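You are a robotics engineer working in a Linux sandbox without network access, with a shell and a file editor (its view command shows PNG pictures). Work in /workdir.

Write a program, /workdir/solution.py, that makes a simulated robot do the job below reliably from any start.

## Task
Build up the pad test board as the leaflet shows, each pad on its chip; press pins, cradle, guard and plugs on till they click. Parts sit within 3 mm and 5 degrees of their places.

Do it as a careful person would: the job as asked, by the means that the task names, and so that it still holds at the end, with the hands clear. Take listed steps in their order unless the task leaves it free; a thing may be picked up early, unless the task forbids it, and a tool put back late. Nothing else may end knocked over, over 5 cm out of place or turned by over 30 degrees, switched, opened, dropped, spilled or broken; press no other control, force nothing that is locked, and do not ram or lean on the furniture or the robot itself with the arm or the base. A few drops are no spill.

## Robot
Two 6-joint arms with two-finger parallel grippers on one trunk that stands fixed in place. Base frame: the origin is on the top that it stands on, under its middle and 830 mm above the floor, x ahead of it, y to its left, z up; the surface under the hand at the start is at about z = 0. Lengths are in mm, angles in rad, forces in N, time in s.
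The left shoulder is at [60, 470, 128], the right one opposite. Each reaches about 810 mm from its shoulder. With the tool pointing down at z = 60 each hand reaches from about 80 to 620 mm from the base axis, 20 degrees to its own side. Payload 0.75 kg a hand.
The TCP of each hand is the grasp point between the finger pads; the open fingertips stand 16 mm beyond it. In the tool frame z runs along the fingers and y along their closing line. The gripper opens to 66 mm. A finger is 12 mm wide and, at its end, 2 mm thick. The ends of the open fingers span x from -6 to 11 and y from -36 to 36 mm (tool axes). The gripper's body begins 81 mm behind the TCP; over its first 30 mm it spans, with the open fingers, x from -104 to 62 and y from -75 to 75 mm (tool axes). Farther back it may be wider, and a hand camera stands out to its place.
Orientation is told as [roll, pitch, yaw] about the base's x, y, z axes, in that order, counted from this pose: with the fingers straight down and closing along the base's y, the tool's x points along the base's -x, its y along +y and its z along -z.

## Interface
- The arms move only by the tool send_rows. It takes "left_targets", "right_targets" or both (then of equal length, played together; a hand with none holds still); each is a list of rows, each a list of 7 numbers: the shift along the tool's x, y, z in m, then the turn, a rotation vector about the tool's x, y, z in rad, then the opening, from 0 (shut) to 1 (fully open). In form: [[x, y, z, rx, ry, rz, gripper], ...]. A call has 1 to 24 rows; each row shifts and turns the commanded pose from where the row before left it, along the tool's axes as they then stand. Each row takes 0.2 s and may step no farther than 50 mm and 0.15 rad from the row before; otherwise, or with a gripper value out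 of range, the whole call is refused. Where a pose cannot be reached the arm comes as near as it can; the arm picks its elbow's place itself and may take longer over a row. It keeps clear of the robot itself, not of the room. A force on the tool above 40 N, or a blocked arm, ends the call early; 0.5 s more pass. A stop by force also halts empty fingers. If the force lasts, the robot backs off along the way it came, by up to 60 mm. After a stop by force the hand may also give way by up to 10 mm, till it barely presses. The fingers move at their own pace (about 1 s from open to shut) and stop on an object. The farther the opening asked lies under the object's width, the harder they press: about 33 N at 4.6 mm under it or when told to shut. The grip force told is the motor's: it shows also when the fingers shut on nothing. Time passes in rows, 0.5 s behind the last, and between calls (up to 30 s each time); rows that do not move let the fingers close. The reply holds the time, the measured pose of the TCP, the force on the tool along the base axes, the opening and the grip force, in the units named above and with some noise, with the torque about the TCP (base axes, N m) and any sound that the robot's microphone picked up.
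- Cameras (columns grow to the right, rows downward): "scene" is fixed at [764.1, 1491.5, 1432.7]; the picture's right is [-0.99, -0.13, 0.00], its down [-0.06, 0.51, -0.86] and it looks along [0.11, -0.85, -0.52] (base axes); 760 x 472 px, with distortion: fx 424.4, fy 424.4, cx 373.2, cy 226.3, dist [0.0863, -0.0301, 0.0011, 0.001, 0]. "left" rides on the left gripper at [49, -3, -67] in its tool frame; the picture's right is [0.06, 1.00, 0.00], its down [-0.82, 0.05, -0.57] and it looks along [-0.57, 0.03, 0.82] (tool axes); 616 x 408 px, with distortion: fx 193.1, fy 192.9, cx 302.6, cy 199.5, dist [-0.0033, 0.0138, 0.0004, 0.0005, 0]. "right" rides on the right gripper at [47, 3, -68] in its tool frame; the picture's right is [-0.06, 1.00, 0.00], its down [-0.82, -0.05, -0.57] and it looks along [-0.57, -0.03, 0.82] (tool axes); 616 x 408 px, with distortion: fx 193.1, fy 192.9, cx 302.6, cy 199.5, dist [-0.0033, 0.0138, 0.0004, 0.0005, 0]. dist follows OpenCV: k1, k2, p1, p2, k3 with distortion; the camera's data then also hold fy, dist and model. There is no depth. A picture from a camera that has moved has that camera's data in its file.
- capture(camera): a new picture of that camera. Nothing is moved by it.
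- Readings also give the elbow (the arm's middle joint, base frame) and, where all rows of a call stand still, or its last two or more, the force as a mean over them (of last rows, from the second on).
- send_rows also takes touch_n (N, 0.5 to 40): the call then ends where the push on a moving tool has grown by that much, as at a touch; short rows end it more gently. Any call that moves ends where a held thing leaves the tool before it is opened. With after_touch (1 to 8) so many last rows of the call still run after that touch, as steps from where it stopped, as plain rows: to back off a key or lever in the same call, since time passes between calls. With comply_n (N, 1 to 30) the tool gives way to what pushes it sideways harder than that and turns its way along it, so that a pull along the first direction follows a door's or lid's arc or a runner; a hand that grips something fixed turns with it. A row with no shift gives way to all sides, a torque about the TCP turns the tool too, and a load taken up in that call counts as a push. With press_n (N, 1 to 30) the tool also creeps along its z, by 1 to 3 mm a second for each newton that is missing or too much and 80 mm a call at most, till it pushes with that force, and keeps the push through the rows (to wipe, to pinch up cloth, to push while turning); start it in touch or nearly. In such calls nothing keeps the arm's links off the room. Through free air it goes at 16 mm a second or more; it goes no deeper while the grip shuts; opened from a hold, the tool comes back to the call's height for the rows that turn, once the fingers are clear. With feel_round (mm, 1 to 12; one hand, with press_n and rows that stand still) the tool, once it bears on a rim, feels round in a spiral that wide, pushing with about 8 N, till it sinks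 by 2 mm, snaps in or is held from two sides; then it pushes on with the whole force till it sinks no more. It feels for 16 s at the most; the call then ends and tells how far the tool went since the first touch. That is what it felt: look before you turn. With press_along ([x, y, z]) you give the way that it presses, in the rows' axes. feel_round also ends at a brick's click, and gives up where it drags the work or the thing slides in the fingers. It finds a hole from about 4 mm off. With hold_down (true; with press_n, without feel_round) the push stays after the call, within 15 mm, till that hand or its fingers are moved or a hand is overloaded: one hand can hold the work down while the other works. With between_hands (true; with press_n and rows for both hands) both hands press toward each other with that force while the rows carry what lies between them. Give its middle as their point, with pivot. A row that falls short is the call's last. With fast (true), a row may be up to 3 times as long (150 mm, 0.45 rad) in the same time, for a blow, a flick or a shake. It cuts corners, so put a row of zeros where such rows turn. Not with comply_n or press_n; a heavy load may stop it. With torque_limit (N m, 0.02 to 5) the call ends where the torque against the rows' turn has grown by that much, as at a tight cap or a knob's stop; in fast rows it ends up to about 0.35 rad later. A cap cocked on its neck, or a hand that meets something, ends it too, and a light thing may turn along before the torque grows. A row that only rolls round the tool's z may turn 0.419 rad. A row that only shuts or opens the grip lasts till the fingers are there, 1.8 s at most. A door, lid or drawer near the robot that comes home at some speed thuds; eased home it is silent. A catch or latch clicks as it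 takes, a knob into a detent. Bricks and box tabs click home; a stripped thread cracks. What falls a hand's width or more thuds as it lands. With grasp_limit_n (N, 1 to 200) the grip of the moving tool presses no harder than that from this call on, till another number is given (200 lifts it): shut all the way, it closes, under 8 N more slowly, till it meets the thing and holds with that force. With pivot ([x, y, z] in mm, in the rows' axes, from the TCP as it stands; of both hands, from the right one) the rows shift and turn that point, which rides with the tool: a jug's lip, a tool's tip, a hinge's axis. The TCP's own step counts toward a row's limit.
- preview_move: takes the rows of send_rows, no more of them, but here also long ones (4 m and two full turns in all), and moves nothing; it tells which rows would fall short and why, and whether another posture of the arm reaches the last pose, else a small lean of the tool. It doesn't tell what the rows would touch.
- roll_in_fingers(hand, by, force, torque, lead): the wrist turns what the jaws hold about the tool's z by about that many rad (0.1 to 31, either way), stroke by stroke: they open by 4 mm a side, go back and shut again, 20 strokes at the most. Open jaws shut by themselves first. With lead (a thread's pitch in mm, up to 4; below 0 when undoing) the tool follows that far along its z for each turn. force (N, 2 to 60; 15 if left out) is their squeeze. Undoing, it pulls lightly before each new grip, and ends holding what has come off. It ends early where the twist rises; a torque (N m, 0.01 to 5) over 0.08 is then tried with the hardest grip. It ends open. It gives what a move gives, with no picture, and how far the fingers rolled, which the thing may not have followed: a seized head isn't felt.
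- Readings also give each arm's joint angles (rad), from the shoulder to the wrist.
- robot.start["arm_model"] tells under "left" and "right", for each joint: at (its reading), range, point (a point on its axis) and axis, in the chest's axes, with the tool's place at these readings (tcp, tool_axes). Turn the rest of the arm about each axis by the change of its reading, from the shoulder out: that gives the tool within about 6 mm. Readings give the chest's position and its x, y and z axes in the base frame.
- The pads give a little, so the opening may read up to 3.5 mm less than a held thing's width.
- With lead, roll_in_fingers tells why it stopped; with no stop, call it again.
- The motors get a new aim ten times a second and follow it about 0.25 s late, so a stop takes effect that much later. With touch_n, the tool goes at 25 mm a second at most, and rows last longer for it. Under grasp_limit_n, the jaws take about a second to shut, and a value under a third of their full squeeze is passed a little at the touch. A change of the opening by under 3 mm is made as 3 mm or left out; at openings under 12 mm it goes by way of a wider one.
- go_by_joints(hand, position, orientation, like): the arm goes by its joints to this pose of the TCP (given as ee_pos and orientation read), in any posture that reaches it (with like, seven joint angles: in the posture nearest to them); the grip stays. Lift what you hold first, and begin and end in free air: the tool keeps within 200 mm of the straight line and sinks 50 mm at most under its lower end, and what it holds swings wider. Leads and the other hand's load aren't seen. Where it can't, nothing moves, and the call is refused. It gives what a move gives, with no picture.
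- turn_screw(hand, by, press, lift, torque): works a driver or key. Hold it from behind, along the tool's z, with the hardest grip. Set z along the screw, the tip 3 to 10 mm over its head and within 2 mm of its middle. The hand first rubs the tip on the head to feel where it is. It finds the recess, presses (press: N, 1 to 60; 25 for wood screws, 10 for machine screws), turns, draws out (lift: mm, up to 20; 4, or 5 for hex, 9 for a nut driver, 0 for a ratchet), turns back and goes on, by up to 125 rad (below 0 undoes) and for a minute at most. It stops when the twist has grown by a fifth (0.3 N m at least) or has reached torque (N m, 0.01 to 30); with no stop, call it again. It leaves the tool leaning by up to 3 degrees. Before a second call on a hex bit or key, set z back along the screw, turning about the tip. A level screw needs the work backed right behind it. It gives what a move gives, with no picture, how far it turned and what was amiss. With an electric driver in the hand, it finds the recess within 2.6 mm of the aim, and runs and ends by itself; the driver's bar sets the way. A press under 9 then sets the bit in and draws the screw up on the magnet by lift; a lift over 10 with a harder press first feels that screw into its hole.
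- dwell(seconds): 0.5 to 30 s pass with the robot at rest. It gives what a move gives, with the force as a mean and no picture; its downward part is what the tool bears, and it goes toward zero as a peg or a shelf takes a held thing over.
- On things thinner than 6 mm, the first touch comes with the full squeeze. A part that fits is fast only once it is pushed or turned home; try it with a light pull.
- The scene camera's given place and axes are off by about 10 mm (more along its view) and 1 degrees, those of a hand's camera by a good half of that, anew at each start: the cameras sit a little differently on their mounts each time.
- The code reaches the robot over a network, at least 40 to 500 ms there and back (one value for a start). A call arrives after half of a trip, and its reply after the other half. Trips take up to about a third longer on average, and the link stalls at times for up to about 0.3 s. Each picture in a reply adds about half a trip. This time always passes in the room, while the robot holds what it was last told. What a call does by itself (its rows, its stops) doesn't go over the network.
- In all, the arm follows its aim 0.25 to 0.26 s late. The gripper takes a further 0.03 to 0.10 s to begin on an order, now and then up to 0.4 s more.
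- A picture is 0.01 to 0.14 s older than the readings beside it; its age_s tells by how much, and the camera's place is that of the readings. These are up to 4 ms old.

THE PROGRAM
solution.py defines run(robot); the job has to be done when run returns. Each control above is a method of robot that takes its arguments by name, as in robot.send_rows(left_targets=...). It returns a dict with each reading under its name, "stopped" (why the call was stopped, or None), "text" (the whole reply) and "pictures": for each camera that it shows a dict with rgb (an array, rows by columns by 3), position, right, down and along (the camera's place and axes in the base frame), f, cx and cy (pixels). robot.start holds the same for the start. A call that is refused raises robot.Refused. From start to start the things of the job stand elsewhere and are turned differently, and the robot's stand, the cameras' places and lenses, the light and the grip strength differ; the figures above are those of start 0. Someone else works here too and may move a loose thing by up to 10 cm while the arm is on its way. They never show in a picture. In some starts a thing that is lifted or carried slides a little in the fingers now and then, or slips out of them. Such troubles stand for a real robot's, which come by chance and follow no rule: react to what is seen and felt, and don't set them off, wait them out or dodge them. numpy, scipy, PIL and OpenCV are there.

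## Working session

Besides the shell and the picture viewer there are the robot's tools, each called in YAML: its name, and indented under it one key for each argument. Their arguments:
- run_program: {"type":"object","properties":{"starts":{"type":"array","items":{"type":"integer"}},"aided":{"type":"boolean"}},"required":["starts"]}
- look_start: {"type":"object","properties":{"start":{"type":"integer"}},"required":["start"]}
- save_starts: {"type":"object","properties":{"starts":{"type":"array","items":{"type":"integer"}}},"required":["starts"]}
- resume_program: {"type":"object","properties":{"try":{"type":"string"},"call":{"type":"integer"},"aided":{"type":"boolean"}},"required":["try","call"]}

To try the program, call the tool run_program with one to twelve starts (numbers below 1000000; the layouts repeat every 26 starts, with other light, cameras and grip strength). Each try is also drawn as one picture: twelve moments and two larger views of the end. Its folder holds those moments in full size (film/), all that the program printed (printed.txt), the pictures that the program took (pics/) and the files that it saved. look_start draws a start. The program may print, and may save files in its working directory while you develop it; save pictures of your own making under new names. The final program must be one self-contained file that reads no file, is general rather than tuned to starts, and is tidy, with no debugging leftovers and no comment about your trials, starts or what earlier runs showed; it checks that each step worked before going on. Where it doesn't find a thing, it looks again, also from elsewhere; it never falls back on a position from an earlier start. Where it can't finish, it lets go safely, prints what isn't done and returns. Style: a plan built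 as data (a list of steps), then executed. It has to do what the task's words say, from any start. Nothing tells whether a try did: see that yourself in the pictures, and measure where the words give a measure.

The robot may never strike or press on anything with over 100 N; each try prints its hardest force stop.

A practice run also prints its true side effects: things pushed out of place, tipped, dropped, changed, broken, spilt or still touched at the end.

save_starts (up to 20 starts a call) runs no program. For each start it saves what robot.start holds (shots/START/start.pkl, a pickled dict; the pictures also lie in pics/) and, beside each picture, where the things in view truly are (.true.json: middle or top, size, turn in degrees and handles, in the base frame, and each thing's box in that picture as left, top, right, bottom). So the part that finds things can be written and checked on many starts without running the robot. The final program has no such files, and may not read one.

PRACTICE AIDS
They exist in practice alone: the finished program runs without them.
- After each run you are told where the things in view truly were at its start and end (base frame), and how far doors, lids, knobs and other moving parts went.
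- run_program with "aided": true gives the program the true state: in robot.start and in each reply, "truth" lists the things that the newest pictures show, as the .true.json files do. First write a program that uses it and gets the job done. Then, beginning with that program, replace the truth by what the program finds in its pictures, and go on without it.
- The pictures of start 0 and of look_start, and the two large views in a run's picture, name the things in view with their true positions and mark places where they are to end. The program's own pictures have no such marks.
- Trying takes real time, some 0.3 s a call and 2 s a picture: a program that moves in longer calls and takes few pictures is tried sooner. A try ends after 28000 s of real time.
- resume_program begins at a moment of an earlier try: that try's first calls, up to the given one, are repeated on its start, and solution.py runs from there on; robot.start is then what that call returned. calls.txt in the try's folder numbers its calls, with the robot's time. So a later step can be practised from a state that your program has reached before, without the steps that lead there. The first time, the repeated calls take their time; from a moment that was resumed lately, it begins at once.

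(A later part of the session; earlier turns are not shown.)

View /workdir/v/vv.png

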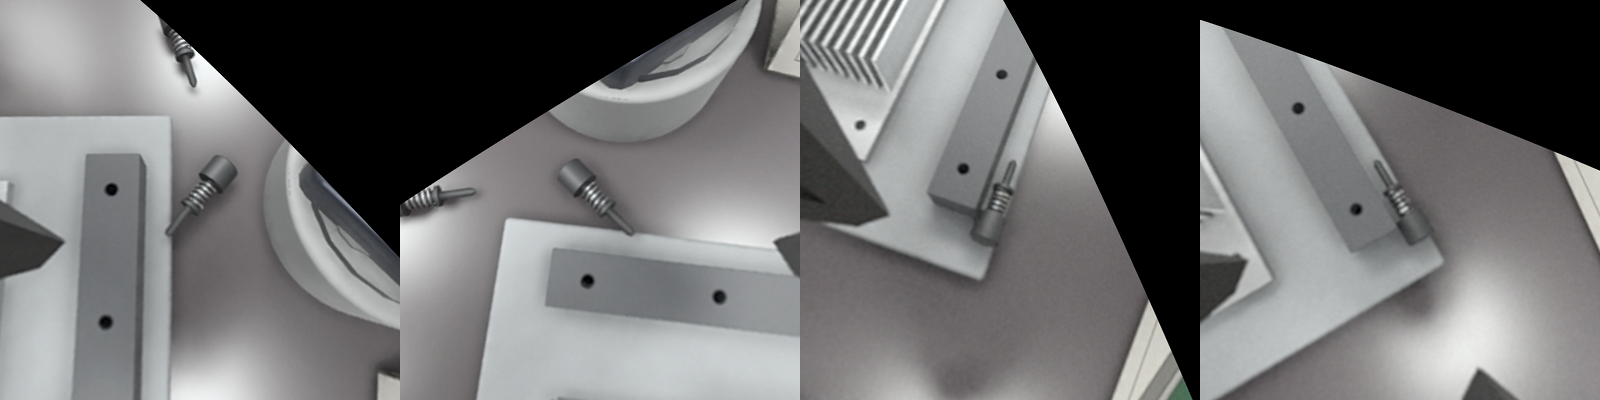

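```bash
cd /workdir && ls -la . src x && wc -l src/*
```

```text
.:
total 244
drwxr-xr-x 10 agent agent   4096 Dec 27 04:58 .
drwxr-xr-x 22 root  root    4096 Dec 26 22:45 ..
-rwxr-xr-x  1 agent agent    486 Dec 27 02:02 build.sh
-rw-r--r--  1 agent agent   1968 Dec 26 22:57 dev.py
-rw-r--r--  1 agent agent   6425 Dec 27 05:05 devlib.py
-rw-r--r--  1 agent agent    951 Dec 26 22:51 lay.py
-rw-r--r--  1 agent agent   1899 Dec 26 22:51 lib0.py
drwxr-xr-x  4 agent agent   4096 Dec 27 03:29 old
-rw-r--r--  1 agent agent   1174 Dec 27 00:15 p1.py
-rw-r--r--  1 agent agent   1385 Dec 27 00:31 p2.py
-rw-r--r--  1 agent agent   1734 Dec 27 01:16 p3.py
-rw-r--r--  1 agent agent   1706 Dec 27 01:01 p4.py
-rw-r--r--  1 agent agent   1173 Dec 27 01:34 p5.py
-rw-r--r--  1 agent agent   1455 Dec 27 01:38 p6.py
-rw-r--r--  1 agent agent   2614 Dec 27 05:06 p7.py
drwxr-xr-x  2 agent agent   4096 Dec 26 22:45 pics
drwxr-xr-x 83 agent agent   4096 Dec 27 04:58 runs
drwxr-xr-x 27 agent agent   4096 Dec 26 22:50 shots
-rw-r--r--  1 agent agent    618 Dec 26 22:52 show.py
-rw-r--r--  1 agent agent 110056 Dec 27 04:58 solution.py
drwxr-xr-x  2 agent agent   4096 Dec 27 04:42 src
drwxr-xr-x  3 agent agent   4096 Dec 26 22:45 start0
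-rw-r--r--  1 agent agent   1796 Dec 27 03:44 t.py
-rw-r--r--  1 agent agent    461 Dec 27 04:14 t2.py
-rw-r--r--  1 agent agent    928 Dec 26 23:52 t22.py
-rw-r--r--  1 agent agent    971 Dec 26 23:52 t24.py
-rw-r--r--  1 agent agent    701 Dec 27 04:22 t3.py
-rw-r--r--  1 agent agent    596 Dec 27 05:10 t4.py
drwxr-xr-x  2 agent agent   4096 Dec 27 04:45 v
-rw-r--r--  1 agent agent    749 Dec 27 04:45 vv.py
-rw-r--r--  1 agent agent    648 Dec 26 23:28 vw.py
drwxr-xr-x  2 agent agent   4096 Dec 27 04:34 x

src:
total 152
drwxr-xr-x  2 agent agent  4096 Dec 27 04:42 .
drwxr-xr-x 10 agent agent  4096 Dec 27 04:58 ..
-rw-r--r--  1 agent agent  2418 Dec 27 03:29 a_geom.py
-rw-r--r--  1 agent agent  3906 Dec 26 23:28 b_kin.py
-rw-r--r--  1 agent agent  5107 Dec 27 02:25 c_shape.py
-rw-r--r--  1 agent agent  8952 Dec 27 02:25 d_shot.py
-rw-r--r--  1 agent agent  3758 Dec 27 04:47 e_parts.py
-rw-r--r--  1 agent agent  6487 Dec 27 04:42 e_qkinds.py
-rw-r--r--  1 agent agent  8202 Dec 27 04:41 f_arm.py
-rw-r--r--  1 agent agent  5182 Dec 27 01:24 g_calib.py
-rw-r--r--  1 agent agent  9324 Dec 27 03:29 h_bench.py
-rw-r--r--  1 agent agent  8298 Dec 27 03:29 i_plan.py
-rw-r--r--  1 agent agent  9114 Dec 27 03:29 j_scene.py
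-rw-r--r--  1 agent agent  4946 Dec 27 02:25 k_grasp.py
-rw-r--r--  1 agent agent  2752 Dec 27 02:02 l_moves.py
-rw-r--r--  1 agent agent  7400 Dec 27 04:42 m_survey.py
-rw-r--r--  1 agent agent  4224 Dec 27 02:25 n_stock.py
-rw-r--r--  1 agent agent 12672 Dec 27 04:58 o_mount.py
-rw-r--r--  1 agent agent  3091 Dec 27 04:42 z_plan.py

x:
total 88
drwxr-xr-x  2 agent agent 4096 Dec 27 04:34 .
drwxr-xr-x 10 agent agent 4096 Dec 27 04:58 ..
-rw-r--r--  1 agent agent 8850 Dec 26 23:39 base.py
-rw-r--r--  1 agent agent 1419 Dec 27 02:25 dbg0.py
-rw-r--r--  1 agent agent 2767 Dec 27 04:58 dbg1.py
-rw-r--r--  1 agent agent 1106 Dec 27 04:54 e1.py
-rw-r--r--  1 agent agent 1135 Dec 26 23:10 j1.py
-rw-r--r--  1 agent agent 2162 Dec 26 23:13 j2.py
-rw-r--r--  1 agent agent 1514 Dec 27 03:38 j3.py
-rw-r--r--  1 agent agent 1674 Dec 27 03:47 j4.py
-rw-r--r--  1 agent agent 1874 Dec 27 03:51 j5.py
-rw-r--r--  1 agent agent 1501 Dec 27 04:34 j6.py
-rw-r--r--  1 agent agent 1048 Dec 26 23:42 k1.py
-rw-r--r--  1 agent agent 1162 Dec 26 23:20 m1.py
-rw-r--r--  1 agent agent 1814 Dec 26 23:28 m2.py
-rw-r--r--  1 agent agent 1742 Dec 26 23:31 m3.py
-rw-r--r--  1 agent agent  685 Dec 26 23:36 m4.py
-rw-r--r--  1 agent agent 4927 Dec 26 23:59 s1.py
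-rw-r--r--  1 agent agent  204 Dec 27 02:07 sub.py
    91 src/a_geom.py
    73 src/b_kin.py
   107 src/c_shape.py
   164 src/d_shot.py
    98 src/e_parts.py
   111 src/e_qkinds.py
   157 src/f_arm.py
    99 src/g_calib.py
   176 src/h_bench.py
   138 src/i_plan.py
   173 src/j_scene.py
    91 src/k_grasp.py
    62 src/l_moves.py
   159 src/m_survey.py
    89 src/n_stock.py
   269 src/o_mount.py
    72 src/z_plan.py
  2129 total
```

```bash
cd /workdir && cat src/a_geom.py src/b_kin.py src/c_shape.py src/d_shot.py src/e_parts.py
```

```text
import copy
import itertools
from collections import namedtuple

import cv2
import numpy as np
from scipy import ndimage
from scipy.optimize import least_squares
from scipy.spatial import Delaunay
from scipy.spatial.transform import Rotation

# ---------------------------------------------------------------- geometry
# Lengths are in mm. A pose is a 4 x 4 matrix, a twist is a shift and a rotation vector.

UP = np.array([0.0, 0.0, 1.0])
DOWNWARD = np.diag([-1.0, 1.0, -1.0])
DEG = np.pi / 180
norm = np.linalg.norm


def unit(v):
    return v / np.maximum(norm(v, axis=-1, keepdims=True), 1e-12)


def pose(rotation=np.eye(3), position=(0, 0, 0)):
    result = np.eye(4)
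    result[:3, :3], result[:3, 3] = rotation, position
    return result


def shift(x=0.0, y=0.0, z=0.0):
    return pose(position=(x, y, z))


def rotvec(vector):
    return cv2.Rodrigues(np.array(vector, float))[0]


def turn(axis, angle):
    return pose(rotvec(np.eye(3)["xyz".index(axis)] * angle))


def inverse(t):
    return pose(t[:3, :3].T, -t[:3, :3].T @ t[:3, 3])


def from_twist(twist):
    return pose(rotvec(twist[3:6]), twist[:3])


def to_twist(t):
    return np.concatenate([t[..., :3, 3], Rotation.from_matrix(t[..., :3, :3]).as_rotvec()], -1)


def apply(t, points):
    return np.asarray(points, float) @ t[:3, :3].T + t[:3, 3]


def heading(t):
    return np.arctan2(t[1, 0], t[0, 0])


def flat(x, y, z, yaw):
    return shift(x, y, z) @ turn("z", yaw)


def wrap(angle):
    return (angle + np.pi) % (2 * np.pi) - np.pi


def ramp(value, low, high):
    return np.clip((value - low) / (high - low), 0, 1)


def spread(millimetres, degrees):
    """Standard deviations of a twist; each argument is one number or one for each axis."""
    return np.r_[np.ones(3) * millimetres, np.ones(3) * degrees * DEG]


def lattice(*spans):
    """Points on a grid; each span is (from, to, count)."""
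    return np.stack(np.meshgrid(*(np.linspace(*span) for span in spans)), -1).reshape(-1, len(spans))


def between(start, end, pace):
    """Poses on the straight way from start to end, without the first."""
    rotation = to_twist(inverse(start) @ end)[3:]
    way = end[:3, 3] - start[:3, 3]
    count = int(max(norm(way) / pace, norm(rotation) * 250 / pace)) + 1
    return np.array([pose(start[:3, :3] @ rotvec(rotation * share), start[:3, 3] + way * share)
                     for share in np.arange(1, count + 1) / count])


# ---------------------------------------------------------------- arm kinematics

JOINTS = [0, 1, 3, 4, 5, 6]


def spin(axis, angles):
    """Rotation matrices about the y or z axis for an array of angles."""
    cos, sin = np.cos(angles), np.sin(angles)
    result = np.zeros(np.shape(angles) + (3, 3))
    i, j, k = (0, 1, 2) if axis == "z" else (2, 0, 1)
    result[..., i, i], result[..., j, j], result[..., k, k] = cos, cos, 1
    result[..., j, i], result[..., i, j] = sin, -sin
    return result


class Linkage:
    """The geometry of one arm: turret, shoulder, elbow and a wrist whose three axes meet.

    Joint angles are those that the motors read; stand, offsets and tip tell how the real arm differs."""

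    def __init__(self, model, chest):
        points, angles = np.array(model["point"]), np.array(model["at"])
        self.side = np.sign(model["axis"][0][2])
        self.stand = shift(*points[1][:2], points[1, 2] + chest[2])
        self.limits = np.array(model["range"])[JOINTS]
        self.upper, self.fore = norm(points[3] - points[1]), norm(points[5] - points[3])
        self.hand = norm(np.array(model["tcp"]) - points[5]) * UP
        self.offsets, self.tip = np.zeros(6), np.zeros(3)
        outward = (np.cos(angles[0]), self.side * np.sin(angles[0]), 0)
        self.crook = np.arctan2((points[3] - points[1]) @ outward, points[3, 2] - points[1, 2]) - angles[1]

    def chain(self, q):
        """Elbow, wrist, tool pose and the six joint axes for joint angles q (..., 6)."""
        q = q + self.offsets
        turret = self.stand[:3, :3] @ spin("z", self.side * q[..., 0])
        elbow = self.stand[:3, 3] + self.upper * (turret @ spin("y", q[..., 1] + self.crook))[..., 2]
        fore = turret @ spin("y", q[..., 1] + q[..., 2]) @ spin("z", self.side * q[..., 3])
        wrist = elbow + self.fore * fore[..., 2]
        tool = np.zeros(q.shape[:-1] + (4, 4))
        tool[..., :3, :3] = fore @ spin("y", q[..., 4]) @ spin("z", self.side * q[..., 5])
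        tool[..., :3, 3], tool[..., 3, 3] = wrist + tool[..., :3, :3] @ (self.hand + self.tip), 1
        axes = [self.side * turret[..., 2], turret[..., 1], turret[..., 1],
                self.side * fore[..., 2], fore[..., 1], self.side * tool[..., :3, 2]]
        return elbow, wrist, tool, np.stack(axes, -2)

    def forward(self, q):
        return self.chain(q)[2]

    def levers(self, q, point):
        """How a point that rides with the hand moves with each joint, and the joints' axes."""
        elbow, wrist, _, axes = self.chain(q)
        shoulder = np.broadcast_to(self.stand[:3, 3], elbow.shape)
        pivots = np.stack([shoulder, shoulder, elbow, wrist, wrist, wrist], -2)
        return np.cross(axes, np.asarray(point)[..., None, :] - pivots), axes

    def solve(self, tool):
        """Joint angles (elbow up, wrist bent forward) for tool poses, and the wrist's distance."""
        tool = inverse(self.stand) @ tool
        reach = tool[..., :3, 3] - tool[..., :3, :3] @ (self.hand + self.tip)
        distance, outward = norm(reach, axis=-1), norm(reach[..., :2], axis=-1)
        azimuth = np.arctan2(reach[..., 1], reach[..., 0])
        cosine = (distance ** 2 - self.upper ** 2 - self.fore ** 2) / (2 * self.upper * self.fore)
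        bend = np.arccos(np.clip(cosine, -1, 1))
        lean = np.arctan2(outward, reach[..., 2])
        lean = lean - np.arctan2(self.fore * np.sin(bend), self.upper + self.fore * np.cos(bend))
        rest = np.swapaxes(spin("z", azimuth) @ spin("y", lean + bend), -1, -2) @ tool[..., :3, :3]
        q = np.stack([self.side * azimuth, lean - self.crook, bend + self.crook,
                      self.side * np.arctan2(rest[..., 1, 2], rest[..., 0, 2]),
                      np.arccos(np.clip(rest[..., 2, 2], -1, 1)),
                      self.side * np.arctan2(rest[..., 2, 1], -rest[..., 2, 0])], -1)
        return q - self.offsets, distance


# ---------------------------------------------------------------- shapes

class Shape:
    """A part: boxes and upright rods that hide what lies behind them, and edges that show.

    tone tells how the sides of its rods show: "light" against all around them, or as a "dark rim".
    What lies below the waist has to fit as well as what lies above it."""

    def __init__(self, pitch, tone=None, waist=0):
        self.pitch, self.tone, self.waist = pitch, tone, waist
        self.boxes, self.rods, self.sides = np.zeros((0, 2, 3)), np.zeros((0, 5)), []
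        self.points, self.tangents = np.zeros((0, 3)), np.zeros((0, 3))

    def _add(self, points, tangents):
        self.points = np.vstack([self.points, points])
        self.tangents = np.vstack([self.tangents, tangents])
        return self

    def _along(self, a, b):
        a, b = np.array(a, float), np.array(b, float)
        count = max(1, int(norm(b - a) / self.pitch))
        share = (np.arange(count)[:, None] + 0.7) / (count + 0.4)
        return a + share * (b - a), np.tile(unit(b - a), (count, 1))

    def line(self, a, b):
        return self._add(*self._along(a, b))

    def frame(self, x, y, length, width, z):
        corners = [(x + i * length / 2, y + j * width / 2, z)
                   for i, j in ((-1, -1), (1, -1), (1, 1), (-1, 1))]
        for k in range(4):
            self.line(corners[k - 1], corners[k])
        return self

    def ring(self, x, y, diameter, z):
        count = max(10, int(np.pi * diameter / self.pitch))
        angle = np.arange(count) * 2 * np.pi / count
        radial = np.c_[np.cos(angle), np.sin(angle), 0 * angle]
        return self._add(radial * diameter / 2 + (x, y, z), np.cross(UP, radial))

    def box(self, x, y, length, width, bottom, top, edges="top foot corners"):
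        solid = [(x - length / 2, y - width / 2, bottom), (x + length / 2, y + width / 2, top)]
        self.boxes = np.vstack([self.boxes, [solid]])
        if "top" in edges:
            self.frame(x, y, length, width, top)
        if "foot" in edges:
            self.frame(x, y, length, width, bottom)
        if "corners" in edges:
            for i in (x - length / 2, x + length / 2):
                for j in (y - width / 2, y + width / 2):
                    self.line((i, j, bottom), (i, j, top))
        return self

    def rod(self, x, y, diameter, bottom, top, edges="top foot sides"):
        self.rods = np.vstack([self.rods, (x, y, diameter / 2, bottom, top)])
        if "top" in edges:
            self.ring(x, y, diameter, top)
        if "foot" in edges:
            self.ring(x, y, diameter, bottom)
        if "sides" in edges:
            self.sides.append((self._along((x, y, bottom), (x, y, top))[0], diameter / 2))
        return self

    def joined(self, other, offset, edges):
        """This shape with another one, shifted by offset, as part of it."""
        whole = copy.copy(self)
        whole.boxes = np.vstack([self.boxes, other.boxes + offset])
        whole.rods = np.vstack([self.rods, other.rods + np.r_[offset[:2], 0, offset[2], offset[2]]])
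        return whole._add(other.points + offset, other.tangents) if edges else whole

    def hides(self, eye, points, slack=0.25):
        """Which of the points lie behind a solid, seen from eye (both in the part's frame)."""
        rays = points - eye
        rays = np.where(np.abs(rays) < 1e-9, 1e-9, rays)[:, None]
        low = (self.boxes[:, 0] + slack - eye) / rays
        high = (self.boxes[:, 1] - slack - eye) / rays
        enter, leave = np.minimum(low, high).max(2), np.maximum(low, high).min(2)
        hidden = ((enter < leave) & (enter < 1) & (leave > 0)).any(1)
        offset = eye[:2] - self.rods[:, :2]
        a, b = (rays[..., :2] ** 2).sum(2), (rays[..., :2] * offset).sum(2)
        square = b * b - a * ((offset ** 2).sum(1) - (self.rods[:, 2] - slack) ** 2)
        root = np.sqrt(np.maximum(square, 0))
        low = (self.rods[:, 3] + slack - eye[2]) / rays[..., 2]
        high = (self.rods[:, 4] - slack - eye[2]) / rays[..., 2]
        enter = np.maximum((-b - root) / a, np.minimum(low, high))
        leave = np.minimum((-b + root) / a, np.maximum(low, high))
        return hidden | ((square > 0) & (enter < leave) & (enter < 1) & (leave > 0)).any(1)

    def edges(self, eye):
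        """All edge points and their directions, with the rods' outlines as seen from eye."""
        points, tangents = [self.points], [self.tangents]
        for axis, radius in self.sides:
            toward = (eye - axis[0]) * (1, 1, 0)
            cosine = min(radius / max(norm(toward), 1e-6), 1.0)
            toward = unit(toward)
            for sign in (-1, 1):
                radial = cosine * toward + sign * np.sqrt(1 - cosine ** 2) * np.cross(UP, toward)
                points.append(axis + radius * radial)
                tangents.append(np.tile(sign * UP, (len(axis), 1)))
        return np.vstack(points), np.vstack(tangents)

    def outline(self, eye):
        points, tangents = self.edges(eye)
        seen = ~self.hides(eye, points)
        return points[seen], tangents[seen]


# ---------------------------------------------------------------- pictures

Fit = namedtuple("Fit", "pose score count information")
FINGER_RIM = np.array([(-18.1, 4.6, -30), (-1.4, 0, 16.4), (8.4, 0, 16.4), (8.4, 2, 16.4),
                       (13.6, 13.7, -10), (21, 24, -27)])


def camera_pose(picture):
    u, _, v = np.linalg.svd(np.array([picture["right"], picture["down"], picture["along"]]).T)
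    return pose(u @ v, picture["position"])


class Shot:
    """One picture of a hand camera, with the arm's joint readings and opening at that moment."""

    def __init__(self, picture, arm, q):
        self.rgb = np.ascontiguousarray(picture["rgb"])
        self.arm, self.q, self.opening = arm, q, arm.opening
        self.focal = np.array([picture["f"], picture.get("fy", picture["f"])])
        self.centre = np.array([picture["cx"], picture["cy"]])
        self.distortion = np.array(picture.get("dist", np.zeros(5)), float)
        self.smooth = cv2.GaussianBlur(self.rgb.astype(np.float32), (0, 0), 0.6)
        self.blockers = []
        self.refresh()

    def refresh(self):
        """Place the camera and mask the fingers, by what is now known about the arm."""
        self.tool = self.arm.link.forward(self.q)
        self.camera = self.tool @ self.arm.lens
        covered = np.zeros(self.rgb.shape[:2], np.uint8)
        for side in (-1, 1):
            corners = (FINGER_RIM + (0, self.opening / 2, 0)) * (1, side, 1)
            rim = self.pixels(apply(inverse(self.arm.lens), corners))
            rim = np.vstack([rim[0] + 900 * unit(rim[0] - rim[1]), rim, rim[-1] + (900 * side, 0)])
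            cv2.fillPoly(covered, [np.rint(np.vstack([rim, (900 * side, 2000)])).astype(np.int32)], 1)
        self.free = cv2.dilate(covered, np.ones((7, 7), np.uint8)) == 0

    def pixels(self, points):
        """Where points given in the camera's frame show."""
        k1, k2, p1, p2 = self.distortion[:4]
        depth = np.maximum(points[..., 2], 1e-3)
        x, y = np.clip(points[..., 0] / depth, -3, 3), np.clip(points[..., 1] / depth, -3, 3)
        r2 = x * x + y * y
        gain = 1 + k1 * r2 + k2 * r2 * r2
        bent = np.stack([x * gain + 2 * p1 * x * y + p2 * (r2 + 2 * x * x),
                         y * gain + p1 * (r2 + 2 * y * y) + 2 * p2 * x * y], -1)
        return bent * self.focal + self.centre

    def project(self, points):
        return self.pixels(apply(inverse(self.camera), points))

    def rays(self, pixels):
        """The directions, in the camera's frame, in which pixels look."""
        pixels = np.asarray(pixels, float)
        rays = np.concatenate([(pixels - self.centre) / self.focal, pixels[..., :1] * 0 + 1], -1)
        for _ in range(12):
            rays[..., :2] += 0.8 * (pixels - self.pixels(rays)) / self.focal
        return rays

    def shows(self, pixels, margin=3):
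        height, width = self.free.shape
        column, row = np.rint(pixels[..., 0]).astype(int), np.rint(pixels[..., 1]).astype(int)
        inside = (column >= margin) & (column < width - margin)
        inside &= (row >= margin) & (row < height - margin)
        return inside & self.free[np.clip(row, 0, height - 1), np.clip(column, 0, width - 1)]

    @staticmethod
    def sample(image, pixels):
        grid = pixels.astype(np.float32).reshape(-1, pixels.shape[-2], 2)
        values = cv2.remap(image, grid, None, cv2.INTER_LINEAR, borderMode=cv2.BORDER_REPLICATE)
        return values.reshape(pixels.shape[:-1] + image.shape[2:])

    def outline(self, shape, where):
        """The edge points of a part at this pose that the picture can show, and their directions."""
        to_camera = inverse(self.camera) @ where
        points, tangents = shape.outline(inverse(to_camera)[:3, 3])
        seen = self.shows(self.pixels(apply(to_camera, points)))
        for other, place in self.blockers:
            back = inverse(place)
            seen &= ~other.hides(apply(back, self.camera[:3, 3]), apply(back @ where, points), -0.7)
        return points[seen], tangents[seen]

    def profiles(self, shape, where, steps):
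        """For each edge point that shows: its height on the part, how it moves across its edge
        with a twist of the part, and the picture's contrast at each of the steps across."""
        points, tangents = self.outline(shape, where)
        if len(points) < 3:
            return np.zeros(0), np.zeros((0, 6)), np.zeros((0, len(steps)))
        to_camera = inverse(self.camera) @ where
        pixels = self.pixels(apply(to_camera, points))
        moves = np.stack([self.pixels(apply(to_camera, points + 0.01 * axis)) - pixels for axis in np.eye(3)], 1) / 0.01
        along = unit(np.einsum("ni,nij->nj", tangents, moves))
        normals = along[:, ::-1] * (-1, 1)
        slope = np.einsum("nij,nj->ni", moves, normals)
        line = pixels[:, None] + normals[:, None] * (steps[0] - 1.75 + 0.5 * np.arange(len(steps) + 7))[:, None]
        colours = sum(self.sample(self.smooth, line + k * along[:, None]) for k in (-1, 0, 1)) / 3
        grey, change = colours.mean(2), colours[:, 5:-2] - colours[:, 2:-5]
        level, contrast = (grey[:, 3:-4] + grey[:, 4:-3]) / 2, norm(change, axis=2) / 2.6
        sides = np.abs(tangents[:, 2]) > 0.9
        if shape.tone == "light":
            contrast *= ~(sides & (points[:, 2] > shape.waist))[:, None] | (change.sum(2) < 0)
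        if shape.tone == "dark rim":
            contrast[sides] = np.maximum((grey[:, :-7] + grey[:, 7:]) / 2 - level, 0)[sides]
        return points[:, 2], np.c_[slope, np.cross(points, slope)], contrast / (level + 25)


def gather(shots, shape, where, reach):
    """The edge profiles of a part in all the pictures, and the steps (pixels) at which they were taken."""
    steps = np.arange(-reach - 0.5, reach + 0.6, 0.5)
    return steps, *map(np.concatenate, zip(*(shot.profiles(shape or shot.only, where, steps) for shot in shots)))


def agreement(shape, heights, marks):
    """The mean of the marks (..., points), taken so that both halves of a waisted shape count."""
    if not (shape and shape.waist):
        return marks.mean(-1)
    halves = np.array([heights < shape.waist, heights >= shape.waist]).T
    return np.sqrt(np.prod((marks @ halves + 0.5) / (halves.sum(0) + 1), -1))


def seek(shots, shape, guess, sigma, rng, reach):
    """The pose, among very many around the guess, at which the shape's edges lie on most contrast."""
    steps, heights, slope, contrast = gather(shots, shape, guess, reach)
    if len(slope) < 8:
        return guess
    marks = np.pad(contrast / (contrast + 0.06), ((0, 0), (1, 1)))
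    twists, centre = np.zeros((1, 6)), shape.points.mean(0)
    for share in (0.8, 0.3, 0.12):
        jitter = rng.normal(size=(1200, 6)) * sigma * share
        jitter[:, :3] -= np.cross(jitter[:, 3:], centre)
        twists = np.vstack([twists, twists[rng.integers(len(twists), size=len(jitter))] + jitter])
        columns = np.clip(2 * (twists @ slope.T - steps[0]) + 1.5, 0, len(steps) + 1).astype(int)
        twists = twists[np.argsort(-agreement(shape, heights, marks[np.arange(len(slope)), columns]))[:25]]
    moved = from_twist(twists[0])
    moved[:3, 3] += centre + np.cross(twists[0, 3:], centre) - moved[:3, :3] @ centre
    return guess @ moved


def fit_shape(shots, shape, guess, sigma, reaches=(6, 4, 2.5, 1.5), start=None):
    """The pose near guess (sigma: how near, as a twist) where the shape's edges meet the pictures'."""
    where, prior = guess if start is None else start, np.eye(6)
    prior[:3, 3:] = np.cross(np.eye(3), shape.points.mean(0)).T if shape else 0
    prior = prior.T @ np.diag(1 / np.square(sigma)) @ prior
    for reach in reaches:
        steps, heights, slope, contrast = gather(shots, shape, where, reach)
        if not len(slope):
            return Fit(where, 0.0, 0, np.zeros((6, 6)))
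        before, middle, after = contrast[:, :-2], contrast[:, 1:-1], contrast[:, 2:]
        peaks = middle * (middle >= before) * (middle > after)
        nearness = np.exp(-0.7 * (steps[1:-1] / reach) ** 2)
        index = np.arange(len(peaks)), (np.minimum(peaks, 0.25) ** 0.7 * nearness).argmax(1)
        bend = np.maximum(2 * middle[index] - before[index] - after[index], 1e-9)
        offset = steps[1:-1][index[1]] + 0.25 * np.clip((after[index] - before[index]) / bend, -1, 1)
        clear = ramp(peaks[index], 0.015, 0.065)
        drift, step = to_twist(inverse(guess) @ where), np.zeros(6)
        for scale in (1.0, 0.6, 0.4, 0.3, 0.3):
            weight = clear / (1 + ((offset - slope @ step) / max(scale * reach, 0.6)) ** 2) ** 2
            information = slope.T @ (slope * weight[:, None])
            step = np.linalg.solve(information + prior, slope.T @ (weight * offset) - prior @ drift)
        where = where @ from_twist(step)
    marks = clear * np.exp(-0.5 * ((offset - slope @ step) / 0.7) ** 2)
    return Fit(where, float(agreement(shape, heights, marks)), len(marks), information)


# ---------------------------------------------------------------- the parts

def finger_shape(opening):
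    shape = Shape(1.2)
    for side in (-1, 1):
        near, far, root, back, shoulder = (np.array(
            [(8.35, -0.1, 16.35), (-1.37, -0.1, 16.38), (-18.1, 4.6, -30), (8.35, 2.04, 16.35),
             (13.6, 13.7, -10)]) + (0, opening / 2, 0)) * (1, side, 1)
        shape.line(near, far).line(far, root).line(back, shoulder)
    return shape


def board_shape(pitch):
    shape = Shape(pitch).box(0, 0, 198.5, 114.3, 0, 17.7, "top").frame(0, 0, 180, 100, 19.6)
    for x, top in ((-36, 25.6), (0, 27.6), (36, 23.6)):
        shape.box(x, 12, 26, 26, 19.6, top, "top")
    for side in (-1, 1):
        for y in (-6, 30):
            shape.rod(side * 66, y, 10.5, 19.6, 31.1, "top sides").ring(side * 66, y, 4.2, 31.1)
        shape.rod(side * 74, 12, 5.9, 19.6, 40, "sides")
    for x in (-40, 0, 40):
        shape.rod(x, -39, 16, 19.6, 31.7).ring(x, -39, 4.4, 31.7)
    return shape


def pad_shape(pitch, thickness):
    return Shape(pitch).box(0, 0, 23.8, 23.8, 0.1, thickness - 0.1)


def sink_shape(pitch):
    shape = Shape(pitch).box(0, 0, 163.6, 55.6, 0, 6, "top foot")
    for y in range(-24, 25, 6):
        shape.box(0, y, 89.6, 2.1, 6, 30, "top corners" if abs(y) == 24 else "top")
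    for side in (-1, 1):
        shape.ring(side * 74, 0, 6.8, 6).ring(side * 66, -18, 5.2, 6).ring(side * 66, 18, 5.2, 6)
    return shape


def cradle_shape(pitch):
    shape = Shape(pitch).frame(0, 0, 97, 57, 23).box(0, 0, 97, 57, 0, 15, "foot")
    for side in (-1, 1):
        shape.frame(side * 22, 0, 41.5, 41.5, 23).frame(side * 22, 0, 41.5, 41.5, 15)
        shape.ring(side * 22, 0, 34, 15)
        shape.box(0, side * 24.6, 97, 7.8, 0, 23, "").box(side * 45.6, 0, 5.8, 57, 0, 23, "")
        shape.line((48.5, side * 28.5, 0), (48.5, side * 28.5, 23))
        shape.line((-48.5, side * 28.5, 0), (-48.5, side * 28.5, 23))
    return shape.box(0, 0, 2.5, 57, 0, 23, "")


def guard_shape(pitch):
    shape = Shape(pitch).box(0, 0, 92.6, 48.3, 0.3, 15).frame(0, 0, 86.5, 42.5, 15)
    for bar in range(-5, 6):
        for side in (-1.2, 1.2):
            shape.line((bar * 7.22 + side, -21, 15), (bar * 7.22 + side, 21, 15))
    return shape


def fan_shape(pitch):
    return Shape(pitch).box(0, 0, 39.5, 39.5, 0.3, 19.8).ring(0, 0, 36.4, 19.8).ring(0, 0, 14.6, 20)


def pin_shape(pitch):
    shape = Shape(pitch, "dark rim", waist=29).rod(0, 0, 12.3, 30.1, 41.8, "sides").rod(0, 0, 6.6, 17.5, 28.5, "sides")
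    shape.ring(0, 0, 13.6, 30.1).ring(0, 0, 13.4, 41.8)
    return shape.rod(0, 0, 9, 14.9, 17, "").rod(0, 0, 3.1, 1.5, 14.5, "sides")


def plug_shape(pitch, tone):
    return Shape(pitch, tone, waist=10).rod(0, 0, 12.6, 10.2, 31.7).rod(0, 0, 3.8, 1.5, 10.2, "sides")


def tray_shape(pitch, length, rack, holes):
    shape = Shape(pitch).box(0, 0, length, 220, 0, 8, "top").box(0, 88, rack, 22, 8, 26.5, "top")
    for x in holes:
        shape.ring(x, 88, 4.5, 26.5)
    return shape


def leaflet_shape(pitch):
    shape = Shape(pitch).line((-210, -96, 2), (210, -96, 2)).line((-210, 57, 264), (210, 57, 264))
    for side in (-210, 210):
        shape.line((side, -96, 2), (side, 57, 264))
    for step in range(12):
        front = -96 + 12.75 * (step + 1)
        shape.box(0, (front + 62) / 2, 420, 62 - front, 0, 22 * (step + 1), "")
    return shape


def sign_shape(pitch):
    shape = Shape(pitch).line((-100, 0, 110), (100, 0, 110))
    for side in (-45, 45):
        shape.line((-100, side, 1), (100, side, 1))
        shape.line((-100, side, 1), (-100, 0, 110)).line((100, side, 1), (100, 0, 110))
    for step in range(4):
        shape.box(0, 0, 200, 67.5 - 21 * step, 0, 27 * (step + 1), "")
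    return shape
```

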